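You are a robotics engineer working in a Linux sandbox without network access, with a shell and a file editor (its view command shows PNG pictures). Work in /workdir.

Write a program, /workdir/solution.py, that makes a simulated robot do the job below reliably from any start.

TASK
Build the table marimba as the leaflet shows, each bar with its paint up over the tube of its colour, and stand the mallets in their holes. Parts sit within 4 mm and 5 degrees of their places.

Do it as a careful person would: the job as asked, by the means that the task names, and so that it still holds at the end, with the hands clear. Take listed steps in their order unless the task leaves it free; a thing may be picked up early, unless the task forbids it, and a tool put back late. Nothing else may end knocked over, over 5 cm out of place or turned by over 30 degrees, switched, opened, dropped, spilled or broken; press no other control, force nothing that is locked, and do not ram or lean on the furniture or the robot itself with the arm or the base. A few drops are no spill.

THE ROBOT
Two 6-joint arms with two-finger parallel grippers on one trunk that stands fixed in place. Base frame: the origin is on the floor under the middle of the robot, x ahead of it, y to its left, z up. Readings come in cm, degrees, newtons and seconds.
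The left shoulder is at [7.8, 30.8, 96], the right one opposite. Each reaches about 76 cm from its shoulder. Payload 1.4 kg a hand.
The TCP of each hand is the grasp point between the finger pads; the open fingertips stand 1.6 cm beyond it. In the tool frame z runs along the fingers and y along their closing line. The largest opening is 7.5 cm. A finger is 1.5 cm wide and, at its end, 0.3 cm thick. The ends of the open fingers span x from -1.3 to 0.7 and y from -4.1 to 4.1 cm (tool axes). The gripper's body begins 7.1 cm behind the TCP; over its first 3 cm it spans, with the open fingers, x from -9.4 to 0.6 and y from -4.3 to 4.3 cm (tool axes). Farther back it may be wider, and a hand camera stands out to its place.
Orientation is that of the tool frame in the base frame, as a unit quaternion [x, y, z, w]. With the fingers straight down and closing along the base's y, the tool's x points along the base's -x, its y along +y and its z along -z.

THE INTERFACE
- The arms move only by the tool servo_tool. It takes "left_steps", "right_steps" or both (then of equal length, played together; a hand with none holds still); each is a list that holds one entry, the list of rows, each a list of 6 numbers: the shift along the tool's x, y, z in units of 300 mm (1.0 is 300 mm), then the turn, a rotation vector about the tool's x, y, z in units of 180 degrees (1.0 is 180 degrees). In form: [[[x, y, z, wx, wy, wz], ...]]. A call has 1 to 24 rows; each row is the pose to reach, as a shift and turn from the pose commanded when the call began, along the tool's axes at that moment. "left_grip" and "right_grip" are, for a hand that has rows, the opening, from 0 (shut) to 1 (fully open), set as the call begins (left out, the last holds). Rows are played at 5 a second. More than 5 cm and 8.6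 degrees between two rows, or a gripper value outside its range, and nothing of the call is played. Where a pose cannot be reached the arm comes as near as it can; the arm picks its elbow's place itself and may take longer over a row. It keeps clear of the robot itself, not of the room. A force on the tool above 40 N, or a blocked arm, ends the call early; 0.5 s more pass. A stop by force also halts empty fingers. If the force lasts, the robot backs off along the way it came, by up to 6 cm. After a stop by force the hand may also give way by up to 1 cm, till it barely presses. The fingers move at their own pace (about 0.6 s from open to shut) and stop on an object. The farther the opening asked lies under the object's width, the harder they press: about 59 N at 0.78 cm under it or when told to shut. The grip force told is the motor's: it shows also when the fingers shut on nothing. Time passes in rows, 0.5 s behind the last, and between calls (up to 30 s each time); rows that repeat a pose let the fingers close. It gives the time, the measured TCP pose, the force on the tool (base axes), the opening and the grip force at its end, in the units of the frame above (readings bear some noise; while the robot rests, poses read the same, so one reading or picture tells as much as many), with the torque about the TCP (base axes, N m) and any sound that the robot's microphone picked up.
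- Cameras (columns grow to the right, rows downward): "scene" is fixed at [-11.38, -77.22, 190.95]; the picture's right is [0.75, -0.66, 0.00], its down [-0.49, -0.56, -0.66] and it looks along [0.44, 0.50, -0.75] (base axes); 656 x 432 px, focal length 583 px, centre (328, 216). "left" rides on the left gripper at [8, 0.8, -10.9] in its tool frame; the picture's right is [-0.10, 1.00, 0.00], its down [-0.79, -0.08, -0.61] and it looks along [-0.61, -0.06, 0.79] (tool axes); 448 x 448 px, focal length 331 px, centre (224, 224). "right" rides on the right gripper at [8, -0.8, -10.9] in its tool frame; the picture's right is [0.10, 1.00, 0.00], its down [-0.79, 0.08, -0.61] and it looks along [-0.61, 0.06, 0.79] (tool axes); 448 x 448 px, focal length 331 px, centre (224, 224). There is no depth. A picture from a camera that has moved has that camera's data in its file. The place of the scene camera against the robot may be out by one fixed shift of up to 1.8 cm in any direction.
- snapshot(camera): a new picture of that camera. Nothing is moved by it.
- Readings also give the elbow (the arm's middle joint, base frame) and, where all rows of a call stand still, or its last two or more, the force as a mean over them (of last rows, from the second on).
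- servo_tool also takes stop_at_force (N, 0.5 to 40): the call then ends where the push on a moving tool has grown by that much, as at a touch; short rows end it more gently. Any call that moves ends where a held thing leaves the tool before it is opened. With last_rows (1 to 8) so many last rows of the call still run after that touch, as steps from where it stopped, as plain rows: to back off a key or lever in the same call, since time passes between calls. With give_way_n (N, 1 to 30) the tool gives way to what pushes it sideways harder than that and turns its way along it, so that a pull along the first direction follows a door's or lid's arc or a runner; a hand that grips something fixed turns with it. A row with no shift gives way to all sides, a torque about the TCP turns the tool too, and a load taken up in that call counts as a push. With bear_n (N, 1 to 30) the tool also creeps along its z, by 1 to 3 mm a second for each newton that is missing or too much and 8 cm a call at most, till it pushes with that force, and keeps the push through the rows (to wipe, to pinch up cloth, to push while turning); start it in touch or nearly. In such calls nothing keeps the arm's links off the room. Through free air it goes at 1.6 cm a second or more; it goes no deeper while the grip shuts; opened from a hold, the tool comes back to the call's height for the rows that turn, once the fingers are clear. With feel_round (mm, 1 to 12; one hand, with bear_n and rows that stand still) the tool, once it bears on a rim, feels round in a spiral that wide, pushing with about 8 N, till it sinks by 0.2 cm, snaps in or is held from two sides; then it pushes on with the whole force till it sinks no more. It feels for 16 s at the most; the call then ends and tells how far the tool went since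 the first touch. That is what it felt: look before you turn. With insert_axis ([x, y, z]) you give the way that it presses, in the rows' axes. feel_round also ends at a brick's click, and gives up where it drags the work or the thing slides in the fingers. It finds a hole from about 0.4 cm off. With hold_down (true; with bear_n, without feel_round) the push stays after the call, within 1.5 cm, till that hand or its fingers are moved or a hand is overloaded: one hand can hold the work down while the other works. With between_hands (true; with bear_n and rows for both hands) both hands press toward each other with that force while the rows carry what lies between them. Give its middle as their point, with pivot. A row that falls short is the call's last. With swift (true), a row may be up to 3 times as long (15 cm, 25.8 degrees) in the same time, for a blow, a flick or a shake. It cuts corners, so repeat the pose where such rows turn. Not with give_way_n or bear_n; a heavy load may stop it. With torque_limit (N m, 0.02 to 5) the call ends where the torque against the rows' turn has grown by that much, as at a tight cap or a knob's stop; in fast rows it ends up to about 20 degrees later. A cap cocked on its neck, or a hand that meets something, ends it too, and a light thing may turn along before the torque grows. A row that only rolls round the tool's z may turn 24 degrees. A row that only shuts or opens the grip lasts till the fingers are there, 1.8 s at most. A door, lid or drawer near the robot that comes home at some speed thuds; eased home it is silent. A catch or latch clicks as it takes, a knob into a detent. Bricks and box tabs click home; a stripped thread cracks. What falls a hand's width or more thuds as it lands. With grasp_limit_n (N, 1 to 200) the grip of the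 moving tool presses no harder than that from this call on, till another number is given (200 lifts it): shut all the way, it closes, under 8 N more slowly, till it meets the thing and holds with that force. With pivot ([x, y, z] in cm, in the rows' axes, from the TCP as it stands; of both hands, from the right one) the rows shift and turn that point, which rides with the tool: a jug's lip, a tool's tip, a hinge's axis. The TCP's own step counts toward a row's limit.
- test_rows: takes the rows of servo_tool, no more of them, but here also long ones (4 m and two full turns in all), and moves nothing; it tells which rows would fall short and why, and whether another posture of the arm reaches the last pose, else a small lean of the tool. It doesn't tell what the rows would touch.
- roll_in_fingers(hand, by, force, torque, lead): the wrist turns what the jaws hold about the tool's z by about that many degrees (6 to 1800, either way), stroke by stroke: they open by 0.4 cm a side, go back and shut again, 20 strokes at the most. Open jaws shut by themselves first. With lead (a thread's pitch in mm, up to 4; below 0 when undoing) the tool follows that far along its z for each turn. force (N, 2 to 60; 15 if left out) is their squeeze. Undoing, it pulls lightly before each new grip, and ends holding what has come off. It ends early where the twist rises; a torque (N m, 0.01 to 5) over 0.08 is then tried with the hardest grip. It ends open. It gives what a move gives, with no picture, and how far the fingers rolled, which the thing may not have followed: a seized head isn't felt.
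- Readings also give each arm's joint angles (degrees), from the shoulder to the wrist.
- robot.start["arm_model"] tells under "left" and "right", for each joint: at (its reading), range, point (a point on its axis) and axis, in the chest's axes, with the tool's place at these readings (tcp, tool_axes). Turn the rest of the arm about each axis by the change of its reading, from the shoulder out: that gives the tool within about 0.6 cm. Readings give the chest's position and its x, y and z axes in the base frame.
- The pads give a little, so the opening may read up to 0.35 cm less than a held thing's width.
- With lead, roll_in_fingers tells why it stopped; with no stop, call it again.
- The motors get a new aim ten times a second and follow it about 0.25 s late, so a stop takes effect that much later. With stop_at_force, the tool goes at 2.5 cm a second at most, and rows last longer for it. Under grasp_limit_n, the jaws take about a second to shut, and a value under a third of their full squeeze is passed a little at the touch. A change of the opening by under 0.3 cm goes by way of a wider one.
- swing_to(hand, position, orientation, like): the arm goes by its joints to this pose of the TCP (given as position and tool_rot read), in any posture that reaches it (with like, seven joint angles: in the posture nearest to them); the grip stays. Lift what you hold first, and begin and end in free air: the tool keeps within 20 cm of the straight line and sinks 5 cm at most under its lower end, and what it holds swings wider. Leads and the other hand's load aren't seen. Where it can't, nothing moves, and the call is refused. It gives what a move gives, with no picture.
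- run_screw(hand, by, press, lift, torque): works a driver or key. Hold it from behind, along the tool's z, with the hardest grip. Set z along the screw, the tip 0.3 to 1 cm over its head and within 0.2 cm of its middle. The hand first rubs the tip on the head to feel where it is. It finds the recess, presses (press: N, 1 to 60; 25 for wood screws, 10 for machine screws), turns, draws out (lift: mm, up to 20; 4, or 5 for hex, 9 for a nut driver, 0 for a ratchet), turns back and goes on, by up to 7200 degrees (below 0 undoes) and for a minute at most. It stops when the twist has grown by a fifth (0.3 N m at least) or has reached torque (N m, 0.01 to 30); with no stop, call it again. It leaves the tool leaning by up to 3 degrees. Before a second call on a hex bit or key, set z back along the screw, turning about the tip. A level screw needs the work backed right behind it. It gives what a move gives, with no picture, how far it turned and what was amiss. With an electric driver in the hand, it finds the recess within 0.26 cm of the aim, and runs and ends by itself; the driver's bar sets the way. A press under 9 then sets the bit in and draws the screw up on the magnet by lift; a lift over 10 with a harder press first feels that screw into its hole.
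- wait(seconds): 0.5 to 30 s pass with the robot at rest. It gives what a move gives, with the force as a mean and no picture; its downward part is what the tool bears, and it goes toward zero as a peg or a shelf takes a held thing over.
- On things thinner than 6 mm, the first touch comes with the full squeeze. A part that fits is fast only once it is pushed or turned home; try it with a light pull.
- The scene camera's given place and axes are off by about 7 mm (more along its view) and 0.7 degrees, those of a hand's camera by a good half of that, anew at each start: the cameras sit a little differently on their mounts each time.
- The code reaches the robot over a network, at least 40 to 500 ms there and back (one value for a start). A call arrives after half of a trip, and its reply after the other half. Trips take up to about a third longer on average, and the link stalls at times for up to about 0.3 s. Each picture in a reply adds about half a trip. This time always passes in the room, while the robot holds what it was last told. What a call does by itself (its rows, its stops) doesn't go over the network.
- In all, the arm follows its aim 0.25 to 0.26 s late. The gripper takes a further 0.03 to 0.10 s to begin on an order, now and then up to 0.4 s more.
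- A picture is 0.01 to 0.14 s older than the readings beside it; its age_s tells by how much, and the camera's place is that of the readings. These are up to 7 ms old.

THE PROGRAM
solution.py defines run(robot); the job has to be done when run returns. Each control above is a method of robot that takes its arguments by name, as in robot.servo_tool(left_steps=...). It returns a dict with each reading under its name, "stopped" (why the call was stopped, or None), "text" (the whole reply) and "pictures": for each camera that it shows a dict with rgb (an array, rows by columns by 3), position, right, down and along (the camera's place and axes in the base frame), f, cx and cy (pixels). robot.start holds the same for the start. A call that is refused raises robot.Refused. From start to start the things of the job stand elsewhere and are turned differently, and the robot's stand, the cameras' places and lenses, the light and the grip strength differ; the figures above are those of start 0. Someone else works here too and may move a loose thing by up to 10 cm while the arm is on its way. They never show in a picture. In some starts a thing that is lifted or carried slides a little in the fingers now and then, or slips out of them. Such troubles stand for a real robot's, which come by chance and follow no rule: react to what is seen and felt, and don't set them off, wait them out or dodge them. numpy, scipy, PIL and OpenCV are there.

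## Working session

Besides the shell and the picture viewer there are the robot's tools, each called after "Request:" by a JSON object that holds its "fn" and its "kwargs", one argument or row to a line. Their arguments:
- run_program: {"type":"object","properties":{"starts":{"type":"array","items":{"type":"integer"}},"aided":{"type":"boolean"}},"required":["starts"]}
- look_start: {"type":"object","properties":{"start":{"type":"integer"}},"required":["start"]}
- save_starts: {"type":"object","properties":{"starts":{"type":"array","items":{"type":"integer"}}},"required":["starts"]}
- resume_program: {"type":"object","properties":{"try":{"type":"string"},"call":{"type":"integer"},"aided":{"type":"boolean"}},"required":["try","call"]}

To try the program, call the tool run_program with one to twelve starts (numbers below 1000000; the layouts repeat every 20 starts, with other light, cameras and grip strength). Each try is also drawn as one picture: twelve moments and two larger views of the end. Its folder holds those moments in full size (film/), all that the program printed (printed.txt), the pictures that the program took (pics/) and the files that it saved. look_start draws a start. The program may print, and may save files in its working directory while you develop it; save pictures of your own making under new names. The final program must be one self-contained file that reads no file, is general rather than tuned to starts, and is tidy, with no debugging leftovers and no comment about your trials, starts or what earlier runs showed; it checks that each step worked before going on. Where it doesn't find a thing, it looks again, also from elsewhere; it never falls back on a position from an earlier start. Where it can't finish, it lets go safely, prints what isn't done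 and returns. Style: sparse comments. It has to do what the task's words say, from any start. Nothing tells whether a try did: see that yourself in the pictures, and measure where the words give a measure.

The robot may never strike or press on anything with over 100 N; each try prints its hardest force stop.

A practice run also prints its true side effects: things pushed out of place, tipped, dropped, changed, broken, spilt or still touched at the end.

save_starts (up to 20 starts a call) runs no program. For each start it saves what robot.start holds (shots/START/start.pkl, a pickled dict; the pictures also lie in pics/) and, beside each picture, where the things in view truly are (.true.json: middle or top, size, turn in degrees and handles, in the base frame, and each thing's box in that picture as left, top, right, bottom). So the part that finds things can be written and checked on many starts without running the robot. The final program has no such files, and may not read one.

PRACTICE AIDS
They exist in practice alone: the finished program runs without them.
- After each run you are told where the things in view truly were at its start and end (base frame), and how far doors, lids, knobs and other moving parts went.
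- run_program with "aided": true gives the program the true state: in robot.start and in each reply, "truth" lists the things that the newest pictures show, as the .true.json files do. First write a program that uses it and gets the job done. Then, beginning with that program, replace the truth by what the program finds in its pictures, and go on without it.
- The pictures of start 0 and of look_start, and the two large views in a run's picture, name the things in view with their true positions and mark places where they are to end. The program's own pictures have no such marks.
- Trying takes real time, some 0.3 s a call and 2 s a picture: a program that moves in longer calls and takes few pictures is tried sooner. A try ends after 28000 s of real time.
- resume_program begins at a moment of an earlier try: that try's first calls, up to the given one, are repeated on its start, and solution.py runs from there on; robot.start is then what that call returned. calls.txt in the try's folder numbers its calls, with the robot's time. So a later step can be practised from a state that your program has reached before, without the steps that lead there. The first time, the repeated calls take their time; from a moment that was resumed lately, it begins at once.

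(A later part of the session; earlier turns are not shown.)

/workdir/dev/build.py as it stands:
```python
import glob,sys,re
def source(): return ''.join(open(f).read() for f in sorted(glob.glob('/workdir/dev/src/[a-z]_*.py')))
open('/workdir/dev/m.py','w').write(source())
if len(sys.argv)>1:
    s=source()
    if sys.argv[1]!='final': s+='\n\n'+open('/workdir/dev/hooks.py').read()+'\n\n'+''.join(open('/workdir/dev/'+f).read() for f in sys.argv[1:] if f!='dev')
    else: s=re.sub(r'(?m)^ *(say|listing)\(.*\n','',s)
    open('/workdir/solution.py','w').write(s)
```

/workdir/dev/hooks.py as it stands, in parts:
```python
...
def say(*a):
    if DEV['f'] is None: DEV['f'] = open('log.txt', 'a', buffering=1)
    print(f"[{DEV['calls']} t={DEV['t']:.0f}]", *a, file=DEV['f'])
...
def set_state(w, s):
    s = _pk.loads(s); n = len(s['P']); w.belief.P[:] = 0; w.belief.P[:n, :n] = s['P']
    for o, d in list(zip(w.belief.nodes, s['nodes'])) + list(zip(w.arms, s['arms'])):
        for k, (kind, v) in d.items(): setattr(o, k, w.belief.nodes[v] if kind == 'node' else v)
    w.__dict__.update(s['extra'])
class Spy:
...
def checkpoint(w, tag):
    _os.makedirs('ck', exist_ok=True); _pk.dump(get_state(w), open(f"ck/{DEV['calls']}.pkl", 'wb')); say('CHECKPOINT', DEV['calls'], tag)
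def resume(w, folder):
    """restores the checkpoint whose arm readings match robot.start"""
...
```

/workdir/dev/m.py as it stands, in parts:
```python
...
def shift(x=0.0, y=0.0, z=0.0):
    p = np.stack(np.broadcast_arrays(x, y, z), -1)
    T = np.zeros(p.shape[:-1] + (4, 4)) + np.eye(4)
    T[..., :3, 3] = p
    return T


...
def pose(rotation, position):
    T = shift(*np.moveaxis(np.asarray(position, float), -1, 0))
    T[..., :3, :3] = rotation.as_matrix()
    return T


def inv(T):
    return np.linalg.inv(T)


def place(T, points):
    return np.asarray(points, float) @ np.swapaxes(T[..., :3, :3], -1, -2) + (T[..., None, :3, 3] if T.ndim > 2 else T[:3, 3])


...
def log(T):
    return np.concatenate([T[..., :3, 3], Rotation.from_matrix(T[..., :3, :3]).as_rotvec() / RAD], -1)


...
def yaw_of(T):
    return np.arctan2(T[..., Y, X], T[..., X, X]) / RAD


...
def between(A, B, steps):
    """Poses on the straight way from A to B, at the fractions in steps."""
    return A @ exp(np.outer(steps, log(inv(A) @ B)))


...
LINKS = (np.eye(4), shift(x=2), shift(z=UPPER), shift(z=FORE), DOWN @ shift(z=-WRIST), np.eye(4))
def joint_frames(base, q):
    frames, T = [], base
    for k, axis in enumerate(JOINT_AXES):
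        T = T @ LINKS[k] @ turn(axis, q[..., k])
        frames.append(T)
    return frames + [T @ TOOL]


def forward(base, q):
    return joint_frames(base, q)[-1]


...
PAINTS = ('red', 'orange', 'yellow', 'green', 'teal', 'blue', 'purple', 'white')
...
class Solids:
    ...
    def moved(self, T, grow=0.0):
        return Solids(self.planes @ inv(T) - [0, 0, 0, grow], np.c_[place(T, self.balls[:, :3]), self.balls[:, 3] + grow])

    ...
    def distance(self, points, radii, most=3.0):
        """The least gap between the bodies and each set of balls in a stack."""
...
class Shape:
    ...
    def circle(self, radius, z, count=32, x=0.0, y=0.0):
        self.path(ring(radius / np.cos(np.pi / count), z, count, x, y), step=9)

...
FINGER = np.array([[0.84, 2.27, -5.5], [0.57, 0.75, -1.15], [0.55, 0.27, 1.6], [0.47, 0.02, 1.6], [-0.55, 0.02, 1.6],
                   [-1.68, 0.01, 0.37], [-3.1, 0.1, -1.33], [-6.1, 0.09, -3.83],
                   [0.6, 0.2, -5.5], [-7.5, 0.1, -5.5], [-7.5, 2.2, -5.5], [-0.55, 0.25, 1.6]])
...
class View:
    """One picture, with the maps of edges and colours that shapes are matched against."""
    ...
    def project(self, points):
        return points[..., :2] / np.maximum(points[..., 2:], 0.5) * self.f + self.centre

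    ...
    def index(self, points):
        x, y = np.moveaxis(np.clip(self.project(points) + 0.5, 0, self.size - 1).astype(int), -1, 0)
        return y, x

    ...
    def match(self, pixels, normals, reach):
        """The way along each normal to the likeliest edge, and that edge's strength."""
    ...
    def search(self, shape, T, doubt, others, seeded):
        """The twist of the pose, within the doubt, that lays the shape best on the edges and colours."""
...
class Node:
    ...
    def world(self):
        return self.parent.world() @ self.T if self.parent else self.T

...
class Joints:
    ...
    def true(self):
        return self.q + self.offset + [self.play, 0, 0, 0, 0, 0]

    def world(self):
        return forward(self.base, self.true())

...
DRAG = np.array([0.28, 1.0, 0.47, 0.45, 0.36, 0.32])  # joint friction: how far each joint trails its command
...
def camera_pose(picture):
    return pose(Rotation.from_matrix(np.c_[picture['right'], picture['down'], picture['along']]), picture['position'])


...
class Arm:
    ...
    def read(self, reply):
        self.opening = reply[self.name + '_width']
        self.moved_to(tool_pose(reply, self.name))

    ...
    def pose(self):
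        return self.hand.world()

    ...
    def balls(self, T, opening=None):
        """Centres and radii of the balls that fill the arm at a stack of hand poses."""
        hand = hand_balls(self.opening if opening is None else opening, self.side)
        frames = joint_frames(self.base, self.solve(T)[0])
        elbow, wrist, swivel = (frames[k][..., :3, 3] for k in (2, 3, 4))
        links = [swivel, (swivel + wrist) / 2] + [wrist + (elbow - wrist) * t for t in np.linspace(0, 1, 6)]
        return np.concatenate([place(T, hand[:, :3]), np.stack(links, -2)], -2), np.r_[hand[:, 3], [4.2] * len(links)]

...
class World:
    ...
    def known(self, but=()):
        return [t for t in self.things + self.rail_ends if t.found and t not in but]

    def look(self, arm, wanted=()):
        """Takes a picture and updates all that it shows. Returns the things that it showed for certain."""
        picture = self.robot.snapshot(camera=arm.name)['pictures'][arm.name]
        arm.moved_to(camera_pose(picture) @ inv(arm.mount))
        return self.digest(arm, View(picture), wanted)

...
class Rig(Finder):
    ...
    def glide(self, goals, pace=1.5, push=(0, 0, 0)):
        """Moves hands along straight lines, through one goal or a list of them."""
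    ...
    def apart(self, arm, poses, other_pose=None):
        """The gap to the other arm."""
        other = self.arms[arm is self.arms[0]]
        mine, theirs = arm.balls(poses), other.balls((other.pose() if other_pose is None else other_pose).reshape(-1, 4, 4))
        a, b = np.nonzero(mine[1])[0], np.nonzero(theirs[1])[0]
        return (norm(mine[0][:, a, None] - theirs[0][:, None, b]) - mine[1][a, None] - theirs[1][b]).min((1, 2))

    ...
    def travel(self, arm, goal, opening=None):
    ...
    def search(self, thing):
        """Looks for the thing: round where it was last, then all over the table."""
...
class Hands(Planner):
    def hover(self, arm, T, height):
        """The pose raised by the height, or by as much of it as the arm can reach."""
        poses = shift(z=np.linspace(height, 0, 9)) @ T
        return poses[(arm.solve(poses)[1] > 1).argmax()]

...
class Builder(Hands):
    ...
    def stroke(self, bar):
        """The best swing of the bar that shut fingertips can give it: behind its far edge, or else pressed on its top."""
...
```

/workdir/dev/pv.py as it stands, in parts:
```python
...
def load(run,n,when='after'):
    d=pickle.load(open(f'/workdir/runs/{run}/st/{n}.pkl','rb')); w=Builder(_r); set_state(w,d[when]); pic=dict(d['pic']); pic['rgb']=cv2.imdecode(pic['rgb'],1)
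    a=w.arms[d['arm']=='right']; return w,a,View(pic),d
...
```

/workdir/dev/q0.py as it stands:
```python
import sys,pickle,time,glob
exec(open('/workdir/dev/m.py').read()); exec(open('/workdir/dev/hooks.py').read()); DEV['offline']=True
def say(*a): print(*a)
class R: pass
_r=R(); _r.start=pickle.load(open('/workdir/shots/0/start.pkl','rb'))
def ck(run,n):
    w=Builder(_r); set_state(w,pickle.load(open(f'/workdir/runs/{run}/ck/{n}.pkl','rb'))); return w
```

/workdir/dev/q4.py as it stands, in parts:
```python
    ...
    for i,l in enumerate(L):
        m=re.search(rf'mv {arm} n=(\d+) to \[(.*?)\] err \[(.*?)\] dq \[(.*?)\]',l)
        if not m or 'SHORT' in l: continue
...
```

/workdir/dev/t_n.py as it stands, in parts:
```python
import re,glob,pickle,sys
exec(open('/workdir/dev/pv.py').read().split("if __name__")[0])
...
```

```bash
cd /workdir/dev; cat > q7.py <<'EOF'
exec(open('/workdir/dev/q0.py').read())
for n in (294,295,301):
    d=pickle.load(open(f'/workdir/runs/028_start130/st/{n}.pkl','rb')); w=Builder(_r); set_state(w,d['after']); a=w.arms[1]
    c,r=a.balls(a.pose()[None]); c=c[0]
    print(n,'q',a.joints.true(),'tcp',a.pose()[:3,3],'z',a.pose()[:3,2],'x',a.pose()[:3,0])
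    for k in range(len(r)-9,len(r)):
        g=[(round(float(t.shape.fences.moved(t.world()).distance(c[k][None,None],r[k],12)[0]),1),t.name) for t in w.known()]
        print('  ',k,c[k],r[k],sorted(g)[:2])
    print('  left',w.apart(a,a.pose()[None]))
EOF
python q7.py; grep -h -c "leant" /workdir/runs/02[48]*/log.txt | tr '\n' ' '; grep -l "leant" /workdir/runs/*/log.txt; sed -n 750,760p /workdir/runs/028_start130/calls.txt | cut -c1-300
```

```text
294 q [ 31.97  66.35  39.93  79.43  24.43 -75.95] tcp [40.39  3.8  78.71] z [-0.29  0.31 -0.9 ] x [-0.64  0.64  0.43]
   102 [47.77 -3.77 90.86] 4.2 [(1.0, 'blue bar'), (1.0, 'purple bar')]
   103 [48.12 -3.71 92.15] 4.2 [(1.0, 'blue bar'), (1.0, 'purple bar')]
   104 [48.43 -3.51 95.83] 4.2 [(2.0, 'blue bar'), (2.0, 'purple bar')]
   105 [48.75 -3.32 99.51] 4.2 [(5.0, 'rail'), (6.0, 'blue bar')]
   106 [ 44.64  -5.88 100.93] 4.2 [(7.0, 'blue bar'), (7.0, 'purple bar')]
   107 [ 40.53  -8.45 102.34] 4.2 [(11.0, 'rail'), (12.0, 'blue bar')]
   108 [ 36.43 -11.01 103.76] 4.2 [(12.0, 'blue bar'), (12.0, 'blue tube')]
   109 [ 32.32 -13.57 105.17] 4.2 [(12.0, 'blue bar'), (12.0, 'blue tube')]
   110 [ 28.21 -16.14 106.59] 4.2 [(12.0, 'blue bar'), (12.0, 'blue tube')]
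  left [32.68]
295 q [ 32.09  66.81  39.66  77.6   24.45 -75.99] tcp [40.87  4.18 78.38] z [-0.27  0.32 -0.91] x [-0.65  0.63  0.42]
   102 [47.96 -3.59 90.58] 4.2 [(1.0, 'blue bar'), (1.0, 'purple bar')]
   103 [48.3  -3.48 91.86] 4.2 [(0.0, 'purple bar'), (1.0, 'blue bar')]
   104 [48.52 -3.34 95.56] 4.2 [(2.0, 'blue bar'), (2.0, 'purple bar')]
   105 [48.74 -3.2  99.25] 4.2 [(5.0, 'rail'), (6.0, 'blue bar')]
   106 [ 44.65  -5.77 100.68] 4.2 [(7.0, 'blue bar'), (7.0, 'purple bar')]
   107 [ 40.55  -8.34 102.11] 4.2 [(11.0, 'rail'), (12.0, 'blue bar')]
   108 [ 36.45 -10.91 103.54] 4.2 [(12.0, 'blue bar'), (12.0, 'blue tube')]
   109 [ 32.35 -13.48 104.97] 4.2 [(12.0, 'blue bar'), (12.0, 'blue tube')]
   110 [ 28.25 -16.05 106.4 ] 4.2 [(12.0, 'blue bar'), (12.0, 'blue tube')]
  left [32.72]
301 q [ 33.51  59.92  54.9   64.93  19.03 -77.56] tcp [39.79  3.43 76.74] z [-0.18  0.27 -0.94] x [-0.69  0.65  0.32]
   102 [45.59 -3.7  89.97] 4.2 [(3.0, 'blue bar'), (3.0, 'purple bar')]
   103 [45.83 -3.63 91.24] 4.2 [(2.0, 'blue bar'), (3.0, 'purple bar')]
   104 [45.81 -3.64 94.94] 4.2 [(2.0, 'blue bar'), (3.0, 'purple bar')]
   105 [45.8  -3.65 98.64] 4.2 [(5.0, 'blue bar'), (5.0, 'purple bar')]
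   106 [ 41.98  -6.17 100.76] 4.2 [(7.0, 'purple bar'), (7.0, 'white bar')]
   107 [ 38.17  -8.7  102.88] 4.2 [(12.0, 'blue bar'), (12.0, 'blue tube')]
   108 [ 34.35 -11.23 105.  ] 4.2 [(12.0, 'blue bar'), (12.0, 'blue tube')]
   109 [ 30.53 -13.76 107.11] 4.2 [(12.0, 'blue bar'), (12.0, 'blue tube')]
   110 [ 26.72 -16.28 109.23] 4.2 [(12.0, 'blue bar'), (12.0, 'blue tube')]
  left [33.4]
0 0 0 0 0 1 0 0 0 0 0 0 0 0 0 0 0 0 0 8 0 0 /workdir/runs/024_start115/log.txt
/workdir/runs/028_start130/log.txt
750 1334.9 s servo_tool
751 1335.1 s snapshot
752 1336.7 s servo_tool
753 1336.9 s snapshot
754 1339.1 s servo_tool
755 1340.6 s servo_tool
756 1342.1 s servo_tool
757 1344.0 s servo_tool
758 1345.6 s servo_tool
759 1347.3 s servo_tool
760 1352.6 s servo_tool
```

```bash
cd /workdir; ls runs/028_start130/film; cat > dev/q8.py <<'EOF'
exec(open('/workdir/dev/q0.py').read())
out=[]
for k in (0,3):
    s=pickle.load(open(f'/workdir/shots/{k}/start.pkl','rb')); _r.start=s; w=Builder(_r); p=s['pictures']['scene']; v=View(p); C=inv(camera_pose(p))
    im=cv2.resize(p['rgb'][...,::-1],None,fx=4,fy=4,interpolation=cv2.INTER_CUBIC); im=(255*(im/255.)**.55).astype(np.uint8)
    for a in w.arms:
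        c,r=a.balls(a.pose()[None]); c=place(C,c[0]); o=im.copy()
        for q,rr in zip(c,r):
            if rr>1.3: cv2.circle(o,((v.project(q)+.5)*4).astype(int).tolist(),int(4*v.f*rr/q[2]),(0,255,0),1)
        x,y=((v.project(c[-8])+.5)*4).astype(int); x=min(max(x,300),im.shape[1]-300); y=min(max(y,300),im.shape[0]-300)
        out.append(o[y-300:y+300,x-300:x+300])
cv2.imwrite('/workdir/tmp/a.png',np.vstack([np.hstack(out[:2]),np.hstack(out[2:])]))
EOF
python dev/q8.py
```

```text
00_0s.png
01_37s.png
02_96s.png
03_139s.png
04_210s.png
05_334s.png
06_464s.png
07_719s.png
08_855s.png
09_1015s.png
10_1266s.png
11_1461s.png
```

View /workdir/tmp/a.png

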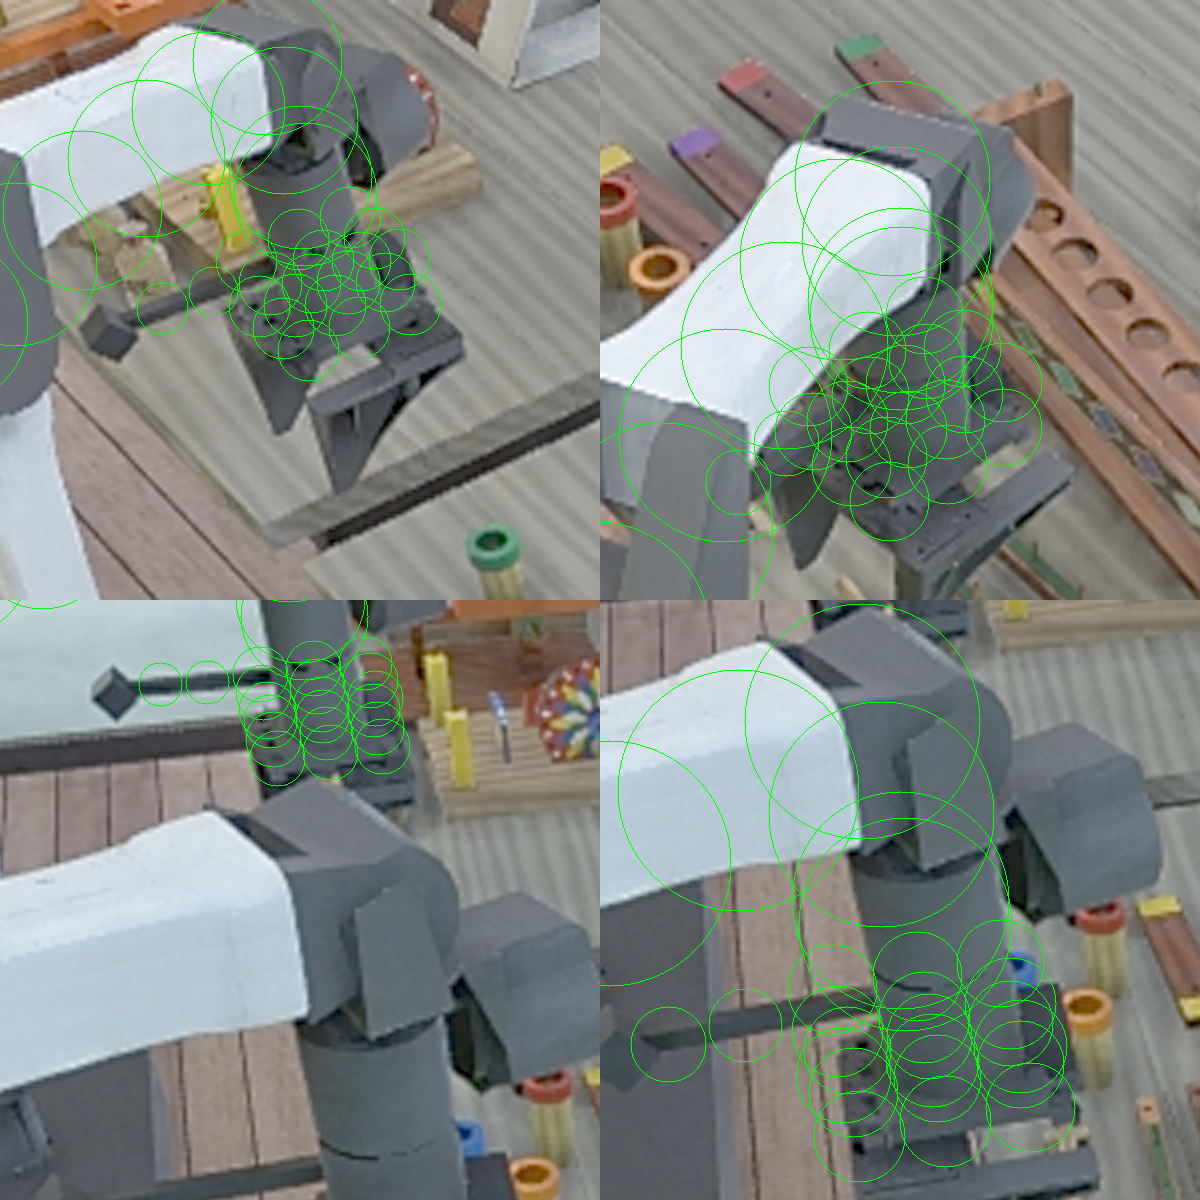

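```bash
cd /workdir; cat > dev/q8.py <<'EOF'
exec(open('/workdir/dev/q0.py').read())
out=[]
def motor(a,off):
    F=joint_frames(a.base,a.joints.true()); return place(F[3]@LINKS[4],off)
for k in (0,3,5,8,11,14):
    s=pickle.load(open(f'/workdir/shots/{k}/start.pkl','rb')); _r.start=s; w=Builder(_r); p=s['pictures']['scene']; v=View(p); C=inv(camera_pose(p))
    im=cv2.resize(p['rgb'][...,::-1],None,fx=3,fy=3,interpolation=cv2.INTER_CUBIC); im=(255*(im/255.)**.55).astype(np.uint8)
    for a in w.arms:
        c,r=a.balls(a.pose()[None]); c=place(C,c[0]); o=im.copy()
        for q,rr,col in [(c[-8],4.2,(0,255,0)),(c[-6],4.2,(0,255,0)),(place(C,motor(a,[float(sys.argv[1]),0,0])),float(sys.argv[2]),(0,0,255))]:
            cv2.circle(o,((v.project(q)+.5)*3).astype(int).tolist(),int(3*v.f*rr/q[2]),col,1)
        x,y=((v.project(c[-8])+.5)*3).astype(int); x=min(max(x+30,160),im.shape[1]-160); y=min(max(y,160),im.shape[0]-160)
        out.append(o[y-160:y+160,x-160:x+160])
cv2.imwrite('/workdir/tmp/a.png',np.vstack([np.hstack(out[i:i+4]) for i in (0,4,8)]))
for n in (294,295,301,302):
    d=pickle.load(open(f'/workdir/runs/028_start130/st/{n}.pkl','rb')); w=Builder(_r); set_state(w,d['after']); a=w.arms[1]
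    c=motor(a,[float(sys.argv[1]),0,0]); print(n,c,sorted((round(float(t.shape.fences.moved(t.world()).distance(c[None,None],float(sys.argv[2]),12.)[0]),1),t.name) for t in w.known())[:2])
EOF
python dev/q8.py -6.2 3.7
```

```text
294 [42.89 -6.98 92.77] [(6.2, 'blue bar'), (6.4, 'purple bar')]
295 [43.06 -6.76 92.31] [(6.0, 'blue bar'), (6.2, 'purple bar')]
301 [40.66 -7.05 91.22] [(8.2, 'blue bar'), (8.6, 'purple bar')]
302 [41.01 -7.04 92.8 ] [(7.9, 'blue bar'), (8.3, 'purple bar')]
```

View /workdir/tmp/a.png

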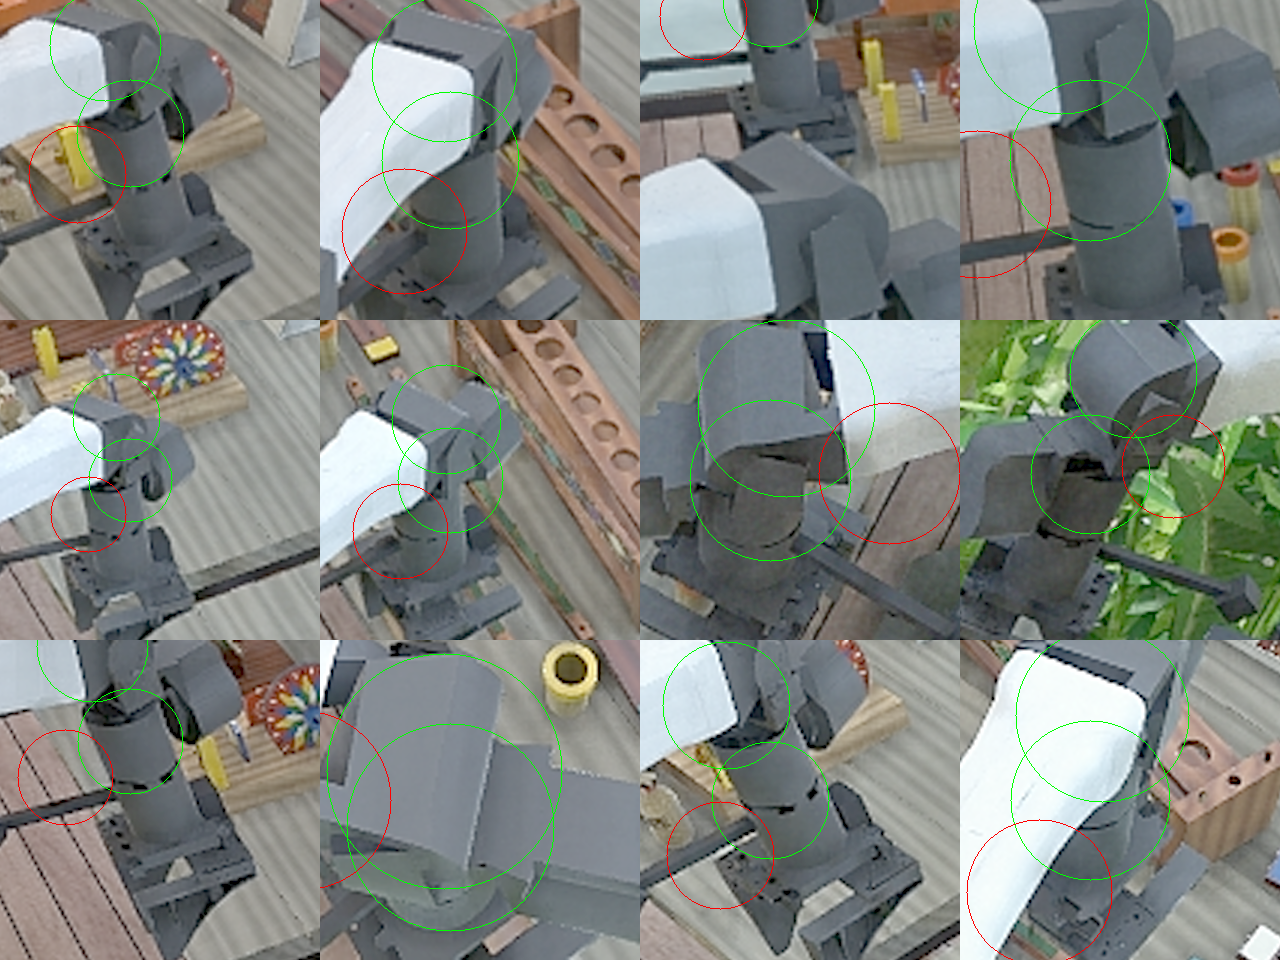

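```bash
cd /workdir; python dev/q8.py 6.0 4.0
```

```text
294 [53.19 -0.55 91.55] [(-1.1, 'blue bar'), (-1.1, 'purple bar')]
295 [53.37 -0.3  91.44] [(-1.2, 'blue bar'), (-1.2, 'purple bar')]
301 [50.83 -0.32 91.27] [(-1.4, 'blue bar'), (-1.1, 'purple bar')]
302 [51.21 -0.35 93.07] [(0.4, 'blue bar'), (0.4, 'purple bar')]
```

View /workdir/tmp/a.png

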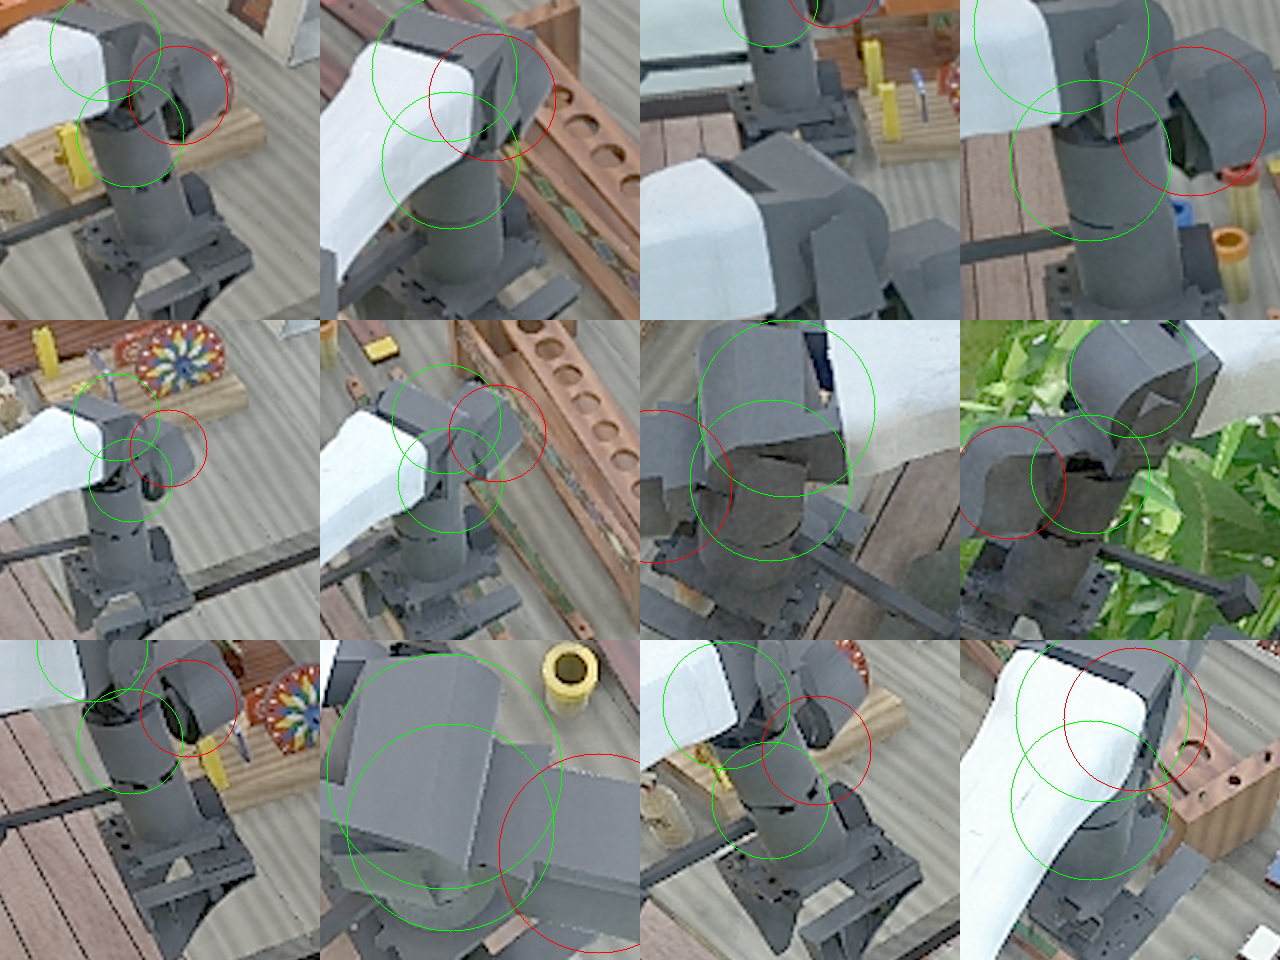

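```bash
cd /workdir/dev; cat > q9.py <<'EOF'
exec(open('/workdir/dev/q0.py').read())
import re
rows=[]
num=lambda s:np.array(s.split(),float)
for d in sorted(glob.glob('/workdir/runs/0[12][0-9]_*')):
    if d.split('/')[-1][:3] not in sys.argv[1:]: continue
    L=open(d+'/log.txt').read().split('\n')
    for i,l in enumerate(L):
        m=re.match(r'\[(\d+) t=\d+\] DRAG (\w+) bar at \[(.*?)\] yaw (\S+) score (\S+) n (\d+) push (\S+) tilt (\S+) q \[(.*?)\] -> \[(.*?)\] (\S+)',l)
        if not m: continue
        j=next((k for k in range(i+1,len(L)) if 'CHECKPOINT' in L[k]),None)
        if j is None or any('TROUBLE' in x for x in L[i:j]): continue
        w0=ck(d.split('/')[-1],m[1]); w1=ck(d.split('/')[-1],L[j].split()[-2]); k=PAINTS.index(m[2])
        y0=float(m[4]); want=(float(m[11])-y0+90)%180-90; got=(yaw_of(w1.bars[k].world())-yaw_of(w0.bars[k].world())+90)%180-90
        q=num(m[9]); a=w0.arms[int(num(m[3])[1]<0)]; H=forward(a.base,q); B=w0.bars[k].world()
        # slope of the finger's underside across the bar
        F=place(inv(B)@H,np.r_[FINGER[:8],FINGER[:8]*[1,-1,1]]); tip=F[F[:,2].argmin()]; s=-np.sign(tip[1])
        E=np.concatenate([np.linspace(F[a_+o],F[b_+o],30) for a_,b_ in ((1,2),(2,3),(3,4),(4,5),(5,6),(11%8,4),(0,1)) for o in (0,8)])-tip
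        E=E[(E[:,2]<0.9)]; run=(E[:,1]*s).max()
        mv=[x for x in L[i:j] if ' mv ' in x]; e=[num(re.search(r'err \[(.*?)\]',x)[1]) for x in mv]
        rows.append((got/want,f"{d[-12:]:>13} {m[1]:>4} {m[2][:3]} want {want:4.0f} got {got:4.0f} tilt {m[8]} q3 {q[2]:.0f} q6 {q[5]:4.0f} push {m[7]} tip {tip[0]:5.1f} beyond {abs(tip[1])-1.765:4.1f} run {run:.2f} ez {[round(float(x[2]),1) for x in e[-6:-2]]}",run))
rows.sort(key=lambda r:r[0])
for r in rows[:int(os.environ.get('N',45))]: print(r[1])
R_=np.array([(r[0],r[2]) for r in rows]); print(len(rows))
for lo,hi in ((0,.6),(.6,.9),(.9,1.2),(1.2,1.5),(1.5,2),(2,9)):
    s=R_[(R_[:,1]>=lo)&(R_[:,1]<hi),0]; print(lo,hi,len(s),'good',(s>.6).sum(),'poor',(s<.3).sum())
EOF
sed -i 's/^import re/import re,os/' q9.py; python q9.py 024 028
```

```text
 024_start115  500 gre want   50 got    0 tilt 45 q3 25 q6  -33 push -1.3 tip   5.8 beyond  0.5 run 1.02 ez [-0.0, 1.8, -0.1, -0.4]
 028_start135  553 gre want  -80 got   -0 tilt 57 q3 25 q6  -68 push -1.3 tip  -6.3 beyond  0.7 run 1.87 ez [-0.2, 0.3, 0.2, -0.5]
 028_start135  565 gre want  -80 got   -0 tilt 57 q3 25 q6  -68 push -1.3 tip  -6.5 beyond  0.6 run 1.78 ez [0.5, 0.2, 0.0, -0.4]
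 024_start115  510 gre want   50 got    0 tilt 45 q3 24 q6  -33 push -1.3 tip   5.8 beyond  1.1 run 1.04 ez [0.2, 0.3, -0.1, -0.4]
 028_start135  608 gre want  -65 got   -0 tilt 53 q3 24 q6  -69 push -1.3 tip  -5.9 beyond  1.4 run 1.69 ez [-0.1, 0.2, 0.1, -0.4]
 028_start135  587 gre want  -80 got   -1 tilt 49 q3 24 q6  -99 push -1.3 tip  -6.5 beyond  1.0 run 1.34 ez [0.3, 0.3, 0.1, -0.6]
 024_start115  624 gre want   50 got    1 tilt 41 q3 24 q6   70 push -1.3 tip   6.0 beyond  1.2 run 1.04 ez [3.0, 2.5, 0.9, 0.0]
 028_start135  618 gre want  -65 got   -1 tilt 53 q3 25 q6  -69 push -1.3 tip  -5.9 beyond  1.0 run 1.59 ez [0.3, 0.1, 0.2, -0.4]
 028_start135  598 gre want  -65 got   -1 tilt 49 q3 26 q6  -99 push -1.3 tip  -6.5 beyond  1.0 run 1.34 ez [-0.2, 0.2, 0.1, -0.6]
 028_start135  576 gre want  -80 got   -2 tilt 57 q3 26 q6  -68 push -1.3 tip  -6.4 beyond  0.9 run 1.88 ez [0.3, 0.2, 0.3, -0.4]
 024_start115  614 gre want   50 got    2 tilt 45 q3 23 q6   41 push -1.3 tip   5.8 beyond  0.4 run 1.03 ez [-0.2, 4.1, 3.6, 2.1]
 028_start125  426 red want  -35 got   -1 tilt 29 q3 25 q6  -11 push -1.3 tip  -7.4 beyond  0.6 run 0.57 ez [-0.3, 0.0, -0.2, -0.4]
 024_start115  449 gre want   50 got    2 tilt 37 q3 28 q6 -110 push -1.3 tip   5.4 beyond  0.7 run 0.95 ez [0.3, 0.3, 0.0, -0.6]
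 028_start126  394 gre want   50 got    7 tilt 41 q3 23 q6   -4 push -1.3 tip   6.5 beyond  1.0 run 0.76 ez [-0.2, -0.4, -0.3, -0.4]
 028_start122  416 blu want   35 got   10 tilt 28 q3 23 q6  -24 push -1.3 tip   5.2 beyond  1.2 run 0.70 ez [0.1, 0.1, -0.1, 0.7]
 028_start125  437 red want  -35 got  -11 tilt 29 q3 26 q6  -12 push -1.3 tip  -7.5 beyond  1.3 run 0.49 ez [-0.0, 0.1, -0.3, 0.7]
 028_start129  496 ora want  -20 got   -9 tilt 61 q3 20 q6  101 push -1.3 tip  -3.4 beyond  0.1 run 2.51 ez [0.1, 0.4, 0.3, 0.5]
 024_start113  595 gre want   20 got   12 tilt 61 q3 21 q6   97 push -1.3 tip   6.8 beyond  0.7 run 2.50 ez [0.1, 0.6, 0.4, 0.5]
 028_start133  583 gre want   20 got   12 tilt 61 q3 24 q6   97 push -1.3 tip   6.0 beyond  0.8 run 2.50 ez [0.1, 0.5, 0.5, 0.6]
 024_start119  416 blu want  -20 got  -12 tilt 28 q3 28 q6  -14 push -1.3 tip  -5.7 beyond  0.7 run 0.48 ez [0.1, 0.1, 0.1, 0.3]
 024_start108  412 blu want  -20 got  -14 tilt 29 q3 40 q6  -14 push -1.3 tip  -5.7 beyond  0.8 run 0.49 ez [-0.2, 0.1, -0.3, 0.2]
 024_start113  493 blu want  -20 got  -14 tilt 28 q3 28 q6  -14 push -1.3 tip  -5.0 beyond  0.4 run 0.67 ez [0.2, -0.1, -0.5, 0.2]
 028_start126  348 red want   20 got   14 tilt 29 q3 28 q6   -6 push -1.3 tip   7.0 beyond  1.0 run 0.50 ez [-0.3, -0.3, -0.4, 0.4]
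 024_start115  634 gre want   50 got   35 tilt 45 q3 23 q6  -33 push -1.3 tip   5.6 beyond  0.6 run 1.03 ez [1.0, 1.0, -0.3, 0.4]
 028_start127  471 gre want  -20 got  -14 tilt 53 q3 20 q6  -98 push -1.3 tip  -6.1 beyond  0.7 run 1.71 ez [0.5, 0.2, 0.2, 0.3]
 024_start113  503 blu want  -20 got  -14 tilt 29 q3 46 q6  -13 push -1.3 tip  -5.6 beyond  1.3 run 0.49 ez [0.1, -0.1, -0.3, 0.2]
 028_start135  428 blu want   20 got   14 tilt 28 q3 24 q6   -5 push -1.3 tip   5.1 beyond  0.9 run 0.48 ez [-1.0, -0.2, -0.4, 0.1]
 028_start127  483 gre want  -20 got  -15 tilt 49 q3 30 q6  -69 push -1.3 tip  -6.6 beyond  1.0 run 1.32 ez [-0.3, 0.1, 0.0, 0.2]
 028_start135  458 blu want   20 got   15 tilt 29 q3 43 q6  -24 push -1.3 tip   4.9 beyond  0.8 run 0.79 ez [0.1, 0.0, -0.2, 0.2]
 028_start130  372 red want  -20 got  -15 tilt 29 q3 26 q6  -12 push -1.3 tip  -7.2 beyond  0.9 run 0.46 ez [-0.1, 0.0, -0.3, 0.3]
 028_start122  455 ora want   35 got   26 tilt 41 q3 25 q6  -33 push -1.3 tip   6.3 beyond  1.0 run 0.91 ez [-0.7, 0.8, -0.4, 0.4]
 028_start123  427 blu want  -35 got  -26 tilt 33 q3 26 q6  -14 push -1.3 tip  -5.2 beyond  1.0 run 0.80 ez [-1.1, -0.2, -0.1, 0.5]
 028_start127  493 gre want  -20 got  -15 tilt 37 q3 23 q6  -70 push -1.3 tip  -6.1 beyond  0.7 run 0.73 ez [0.1, -0.1, -0.4, 0.0]
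 024_start117  421 ora want  -20 got  -15 tilt 53 q3 28 q6  -99 push -1.3 tip  -6.7 beyond  1.0 run 1.80 ez [0.4, 0.3, 0.2, 0.4]
 028_start125  447 red want  -20 got  -15 tilt 29 q3 47 q6  -11 push -1.3 tip  -7.2 beyond  0.9 run 0.47 ez [0.0, 0.0, -0.2, 0.3]
 024_start117  452 whi want   20 got   15 tilt 28 q3 53 q6  -24 push -1.3 tip   4.4 beyond  0.7 run 0.68 ez [-0.1, -0.1, -0.3, 0.1]
 028_start124  446 blu want   20 got   16 tilt 29 q3 25 q6   -5 push -1.3 tip   5.0 beyond  1.1 run 0.58 ez [0.1, -0.1, -0.3, 0.1]
 028_start120  418 blu want   20 got   16 tilt 33 q3 30 q6  -24 push -1.3 tip   5.2 beyond  0.8 run 0.87 ez [0.0, 0.0, -0.3, 0.1]
 028_start130  461 blu want   20 got   16 tilt 33 q3 28 q6  -24 push -1.3 tip   5.2 beyond  1.1 run 0.88 ez [-0.3, -0.3, -0.2, 0.2]
 028_start133  595 gre want   20 got   16 tilt 49 q3 24 q6 -108 push -1.3 tip   5.5 beyond  0.8 run 1.87 ez [-0.1, 0.4, 0.3, 0.4]
 028_start122  426 blu want   20 got   16 tilt 29 q3 40 q6  -24 push -1.3 tip   4.8 beyond  0.8 run 0.76 ez [-0.3, -0.1, -0.1, 0.3]
 028_start135  497 ora want  -35 got  -28 tilt 37 q3 26 q6  -12 push -1.3 tip  -7.0 beyond  1.3 run 0.92 ez [-1.1, 0.1, -0.2, 0.2]
 028_start120  448 ora want   35 got   28 tilt 45 q3 22 q6   40 push -1.3 tip   6.7 beyond  1.3 run 1.04 ez [0.2, -0.0, -0.2, 0.3]
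 028_start133  438 red want  -35 got  -28 tilt 33 q3 36 q6  -12 push -1.3 tip  -7.0 beyond  1.0 run 0.75 ez [-0.5, 0.3, -0.2, 0.3]
 024_start117  481 blu want  -35 got  -28 tilt 36 q3 34 q6  -13 push -1.3 tip  -6.0 beyond  0.7 run 0.78 ez [-0.2, 0.0, -0.2, 0.1]
120
0 0.6 26 good 24 poor 1
0.6 0.9 36 good 34 poor 2
0.9 1.2 26 good 21 poor 5
1.2 1.5 13 good 11 poor 2
1.5 2 13 good 8 poor 5
2 9 6 good 4 poor 0
```

```bash
cd /workdir/dev; cat res.sh x_res.py; echo ----; cat x_exp.py
```

```text
#!/bin/bash
sed "s/FOLDER/$1/" x_res.py > x_now.py; python build.py x_now.py
def run(robot):
    import glob
    spy = Spy(robot); spy.start = dict(robot.wait(seconds=0.5))
    w = Builder(spy); resume(w, '/workdir/runs/FOLDER'); listing(w)
    try: w.work()
    except Exception: say(_tb.format_exc()); print(_tb.format_exc()[-200:])
----

def run(robot):
    robot = Spy(robot); w = Builder(robot)
    set_state(w, _pk.load(open('/workdir/runs/024_start115/st/204.pkl', 'rb'))['before'])
    for a in w.arms: a.read(robot.start)
    a, bar, out = w.arms[0], w.bars[3], []
    def burst(tag, n=5):
        for k in range(n):
            pic = dict(robot.snapshot(camera='left')['pictures']['left'])
            a.moved_to(camera_pose(pic) @ inv(a.mount)); out.append((tag, k, get_state(w), pic))
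    try:
        robot.wait(seconds=2)
        s = w.stroke(bar); T = bar.world() @ s.path[0]; back = a.pose()
        say('stroke', s.score, a.solve(T)[0])
        for rep in range(2):
            w.travel(a, w.hover(a, T, 3.5), 0); burst('travel', 7)
            w.glide({a: shift(z=1.4) @ T}, 0.6); burst('down', 6)
            w.glide({a: shift(z=4.4) @ T}); burst('up', 6)
            w.travel(a, back, 0); burst('back', 4)
    except Exception: say(_tb.format_exc())
    _pk.dump(out, open('burst.pkl', 'wb'))
```

```bash
cd /workdir/dev; cat > x_exp.py <<'EOF'

def run(robot):
    spy = Spy(robot); spy.start = dict(robot.wait(seconds=0.5))
    w = Builder(spy); resume(w, '/workdir/runs/028_start135'); a, bar = w.arms[0], w.bars[3]
    try:
        s = w.stroke(bar); path = bar.world() @ s.path
        w.travel(a, w.hover(a, path[0], 3.5), 0); w.look(a)
        for push in ((0, 0, 0), (0, 0, -1.3)):
            say('AIR', push); up = shift(z=3.5) @ path
            w.glide({a: shift(z=1.4) @ up[0]}, 0.6); w.glide({a: up[0]}, 0.6); w.glide({a: up[0]}, push=push)
            for T in list(between(up[0], up[1], [0.3, 0.6, 1])) + list(up[2:5]): w.glide({a: T}, 1, push)
            w.glide({a: shift(z=1.4) @ up[0]})
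        say('REAL')
        for height in (1.4, 0):
            w.look(a); w.glide({a: shift(z=height) @ bar.world() @ s.path[0]}, 0.6)
        path = bar.world() @ s.path
        w.glide({a: path[0]}, push=s.push); spy.snapshot(camera='left')
        for T in list(between(path[0], path[1], [0.3, 0.6, 1])) + list(path[2:4]):
            w.glide({a: T}, 1, s.push); spy.snapshot(camera='left')
    except Exception: say(_tb.format_exc())
EOF
python build.py x_exp.py
```

```text
(no output)
```

Request:
{"fn": "resume_program", "kwargs": {
  "try": "028_start135",
  "call": 553
}}

```text
start 135: the program ran to its end; ended at 1235 s after 40 calls; force stops 0; side effects: marimba bar green is still touched; picture: runs/029_start135/film.png
truly, at the start (base frame, cm): marimba frame middle [66.4, 0.2, 80.5], turned -85.0 degrees; pin rail middle [44.4, -0.8, 76.2], turned -86.0 degrees; marimba mallet middle [38.0, 12.4, 76.6], turned 0.0 degrees; pin rail middle [52.3, -3.6, 76.2], turned -92.0 degrees; marimba mallet middle [38.4, -17.7, 76.6], turned -1.0 degrees; red-rimmed bamboo tube middle [44.0, 36.4, 78.2], turned -90.0 degrees; red-tipped marimba bar middle [64.0, 34.7, 74.9], turned -6.0 degrees; orange-rimmed bamboo tube middle [44.0, 25.2, 77.8], turned -90.0 degrees; orange-tipped marimba bar middle [73.9, -33.3, 74.9], turned -27.0 degrees; yellow-rimmed bamboo tube middle [43.9, -38.2, 77.4], turned -90.0 degrees; yellow-tipped marimba bar middle [50.4, 33.8, 74.9], turned 6.0 degrees; green-rimmed bamboo tube middle [47.9, 48.1, 77.2], turned -117.0 degrees; green-tipped marimba bar middle [72.7, 32.8, 74.9], turned 2.0 degrees; teal-rimmed bamboo tube middle [45.4, -26.6, 76.9], turned -92.0 degrees; teal-tipped marimba bar middle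 [50.8, -39.6, 74.9], turned 6.0 degrees; blue-rimmed bamboo tube middle [37.6, 29.4, 76.6], turned -94.0 degrees
truly, at the end (base frame, cm): marimba frame middle [66.4, 0.2, 80.5], turned -85.0 degrees; pin rail middle [70.8, 0.6, 87.4], turned -88.0 degrees; marimba mallet middle [38.0, 12.4, 76.6], turned 0.0 degrees; pin rail middle [61.9, -0.2, 87.4], turned -82.0 degrees; marimba mallet middle [38.4, -17.7, 76.6], turned -1.0 degrees; red-tipped marimba bar middle [65.0, 15.6, 88.0], turned -85.0 degrees; orange-tipped marimba bar middle [65.4, 11.1, 88.0], turned -85.0 degrees; yellow-rimmed bamboo tube middle [65.8, 6.8, 82.1], turned -31.0 degrees; yellow-tipped marimba bar middle [65.7, 6.6, 88.0], turned 95.0 degrees; green-rimmed bamboo tube middle [66.2, 2.5, 82.3], turned -163.0 degrees; green-tipped marimba bar middle [74.6, 38.1, 74.9], turned -12.0 degrees; teal-rimmed bamboo tube middle [66.6, -2.0, 82.6], turned -46.0 degrees; teal-tipped marimba bar middle [50.8, -39.6, 74.9], turned 6.0 degrees; blue-rimmed bamboo tube middle [67.0, -6.4, 82.9], turned -134.0 degrees; blue-tipped marimba bar middle [50.9, -22.6, 74.9], turned 104.0 degrees; purple-rimmed bamboo tube middle [67.4, -10.7, 83.1], turned -31.0 degrees
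```

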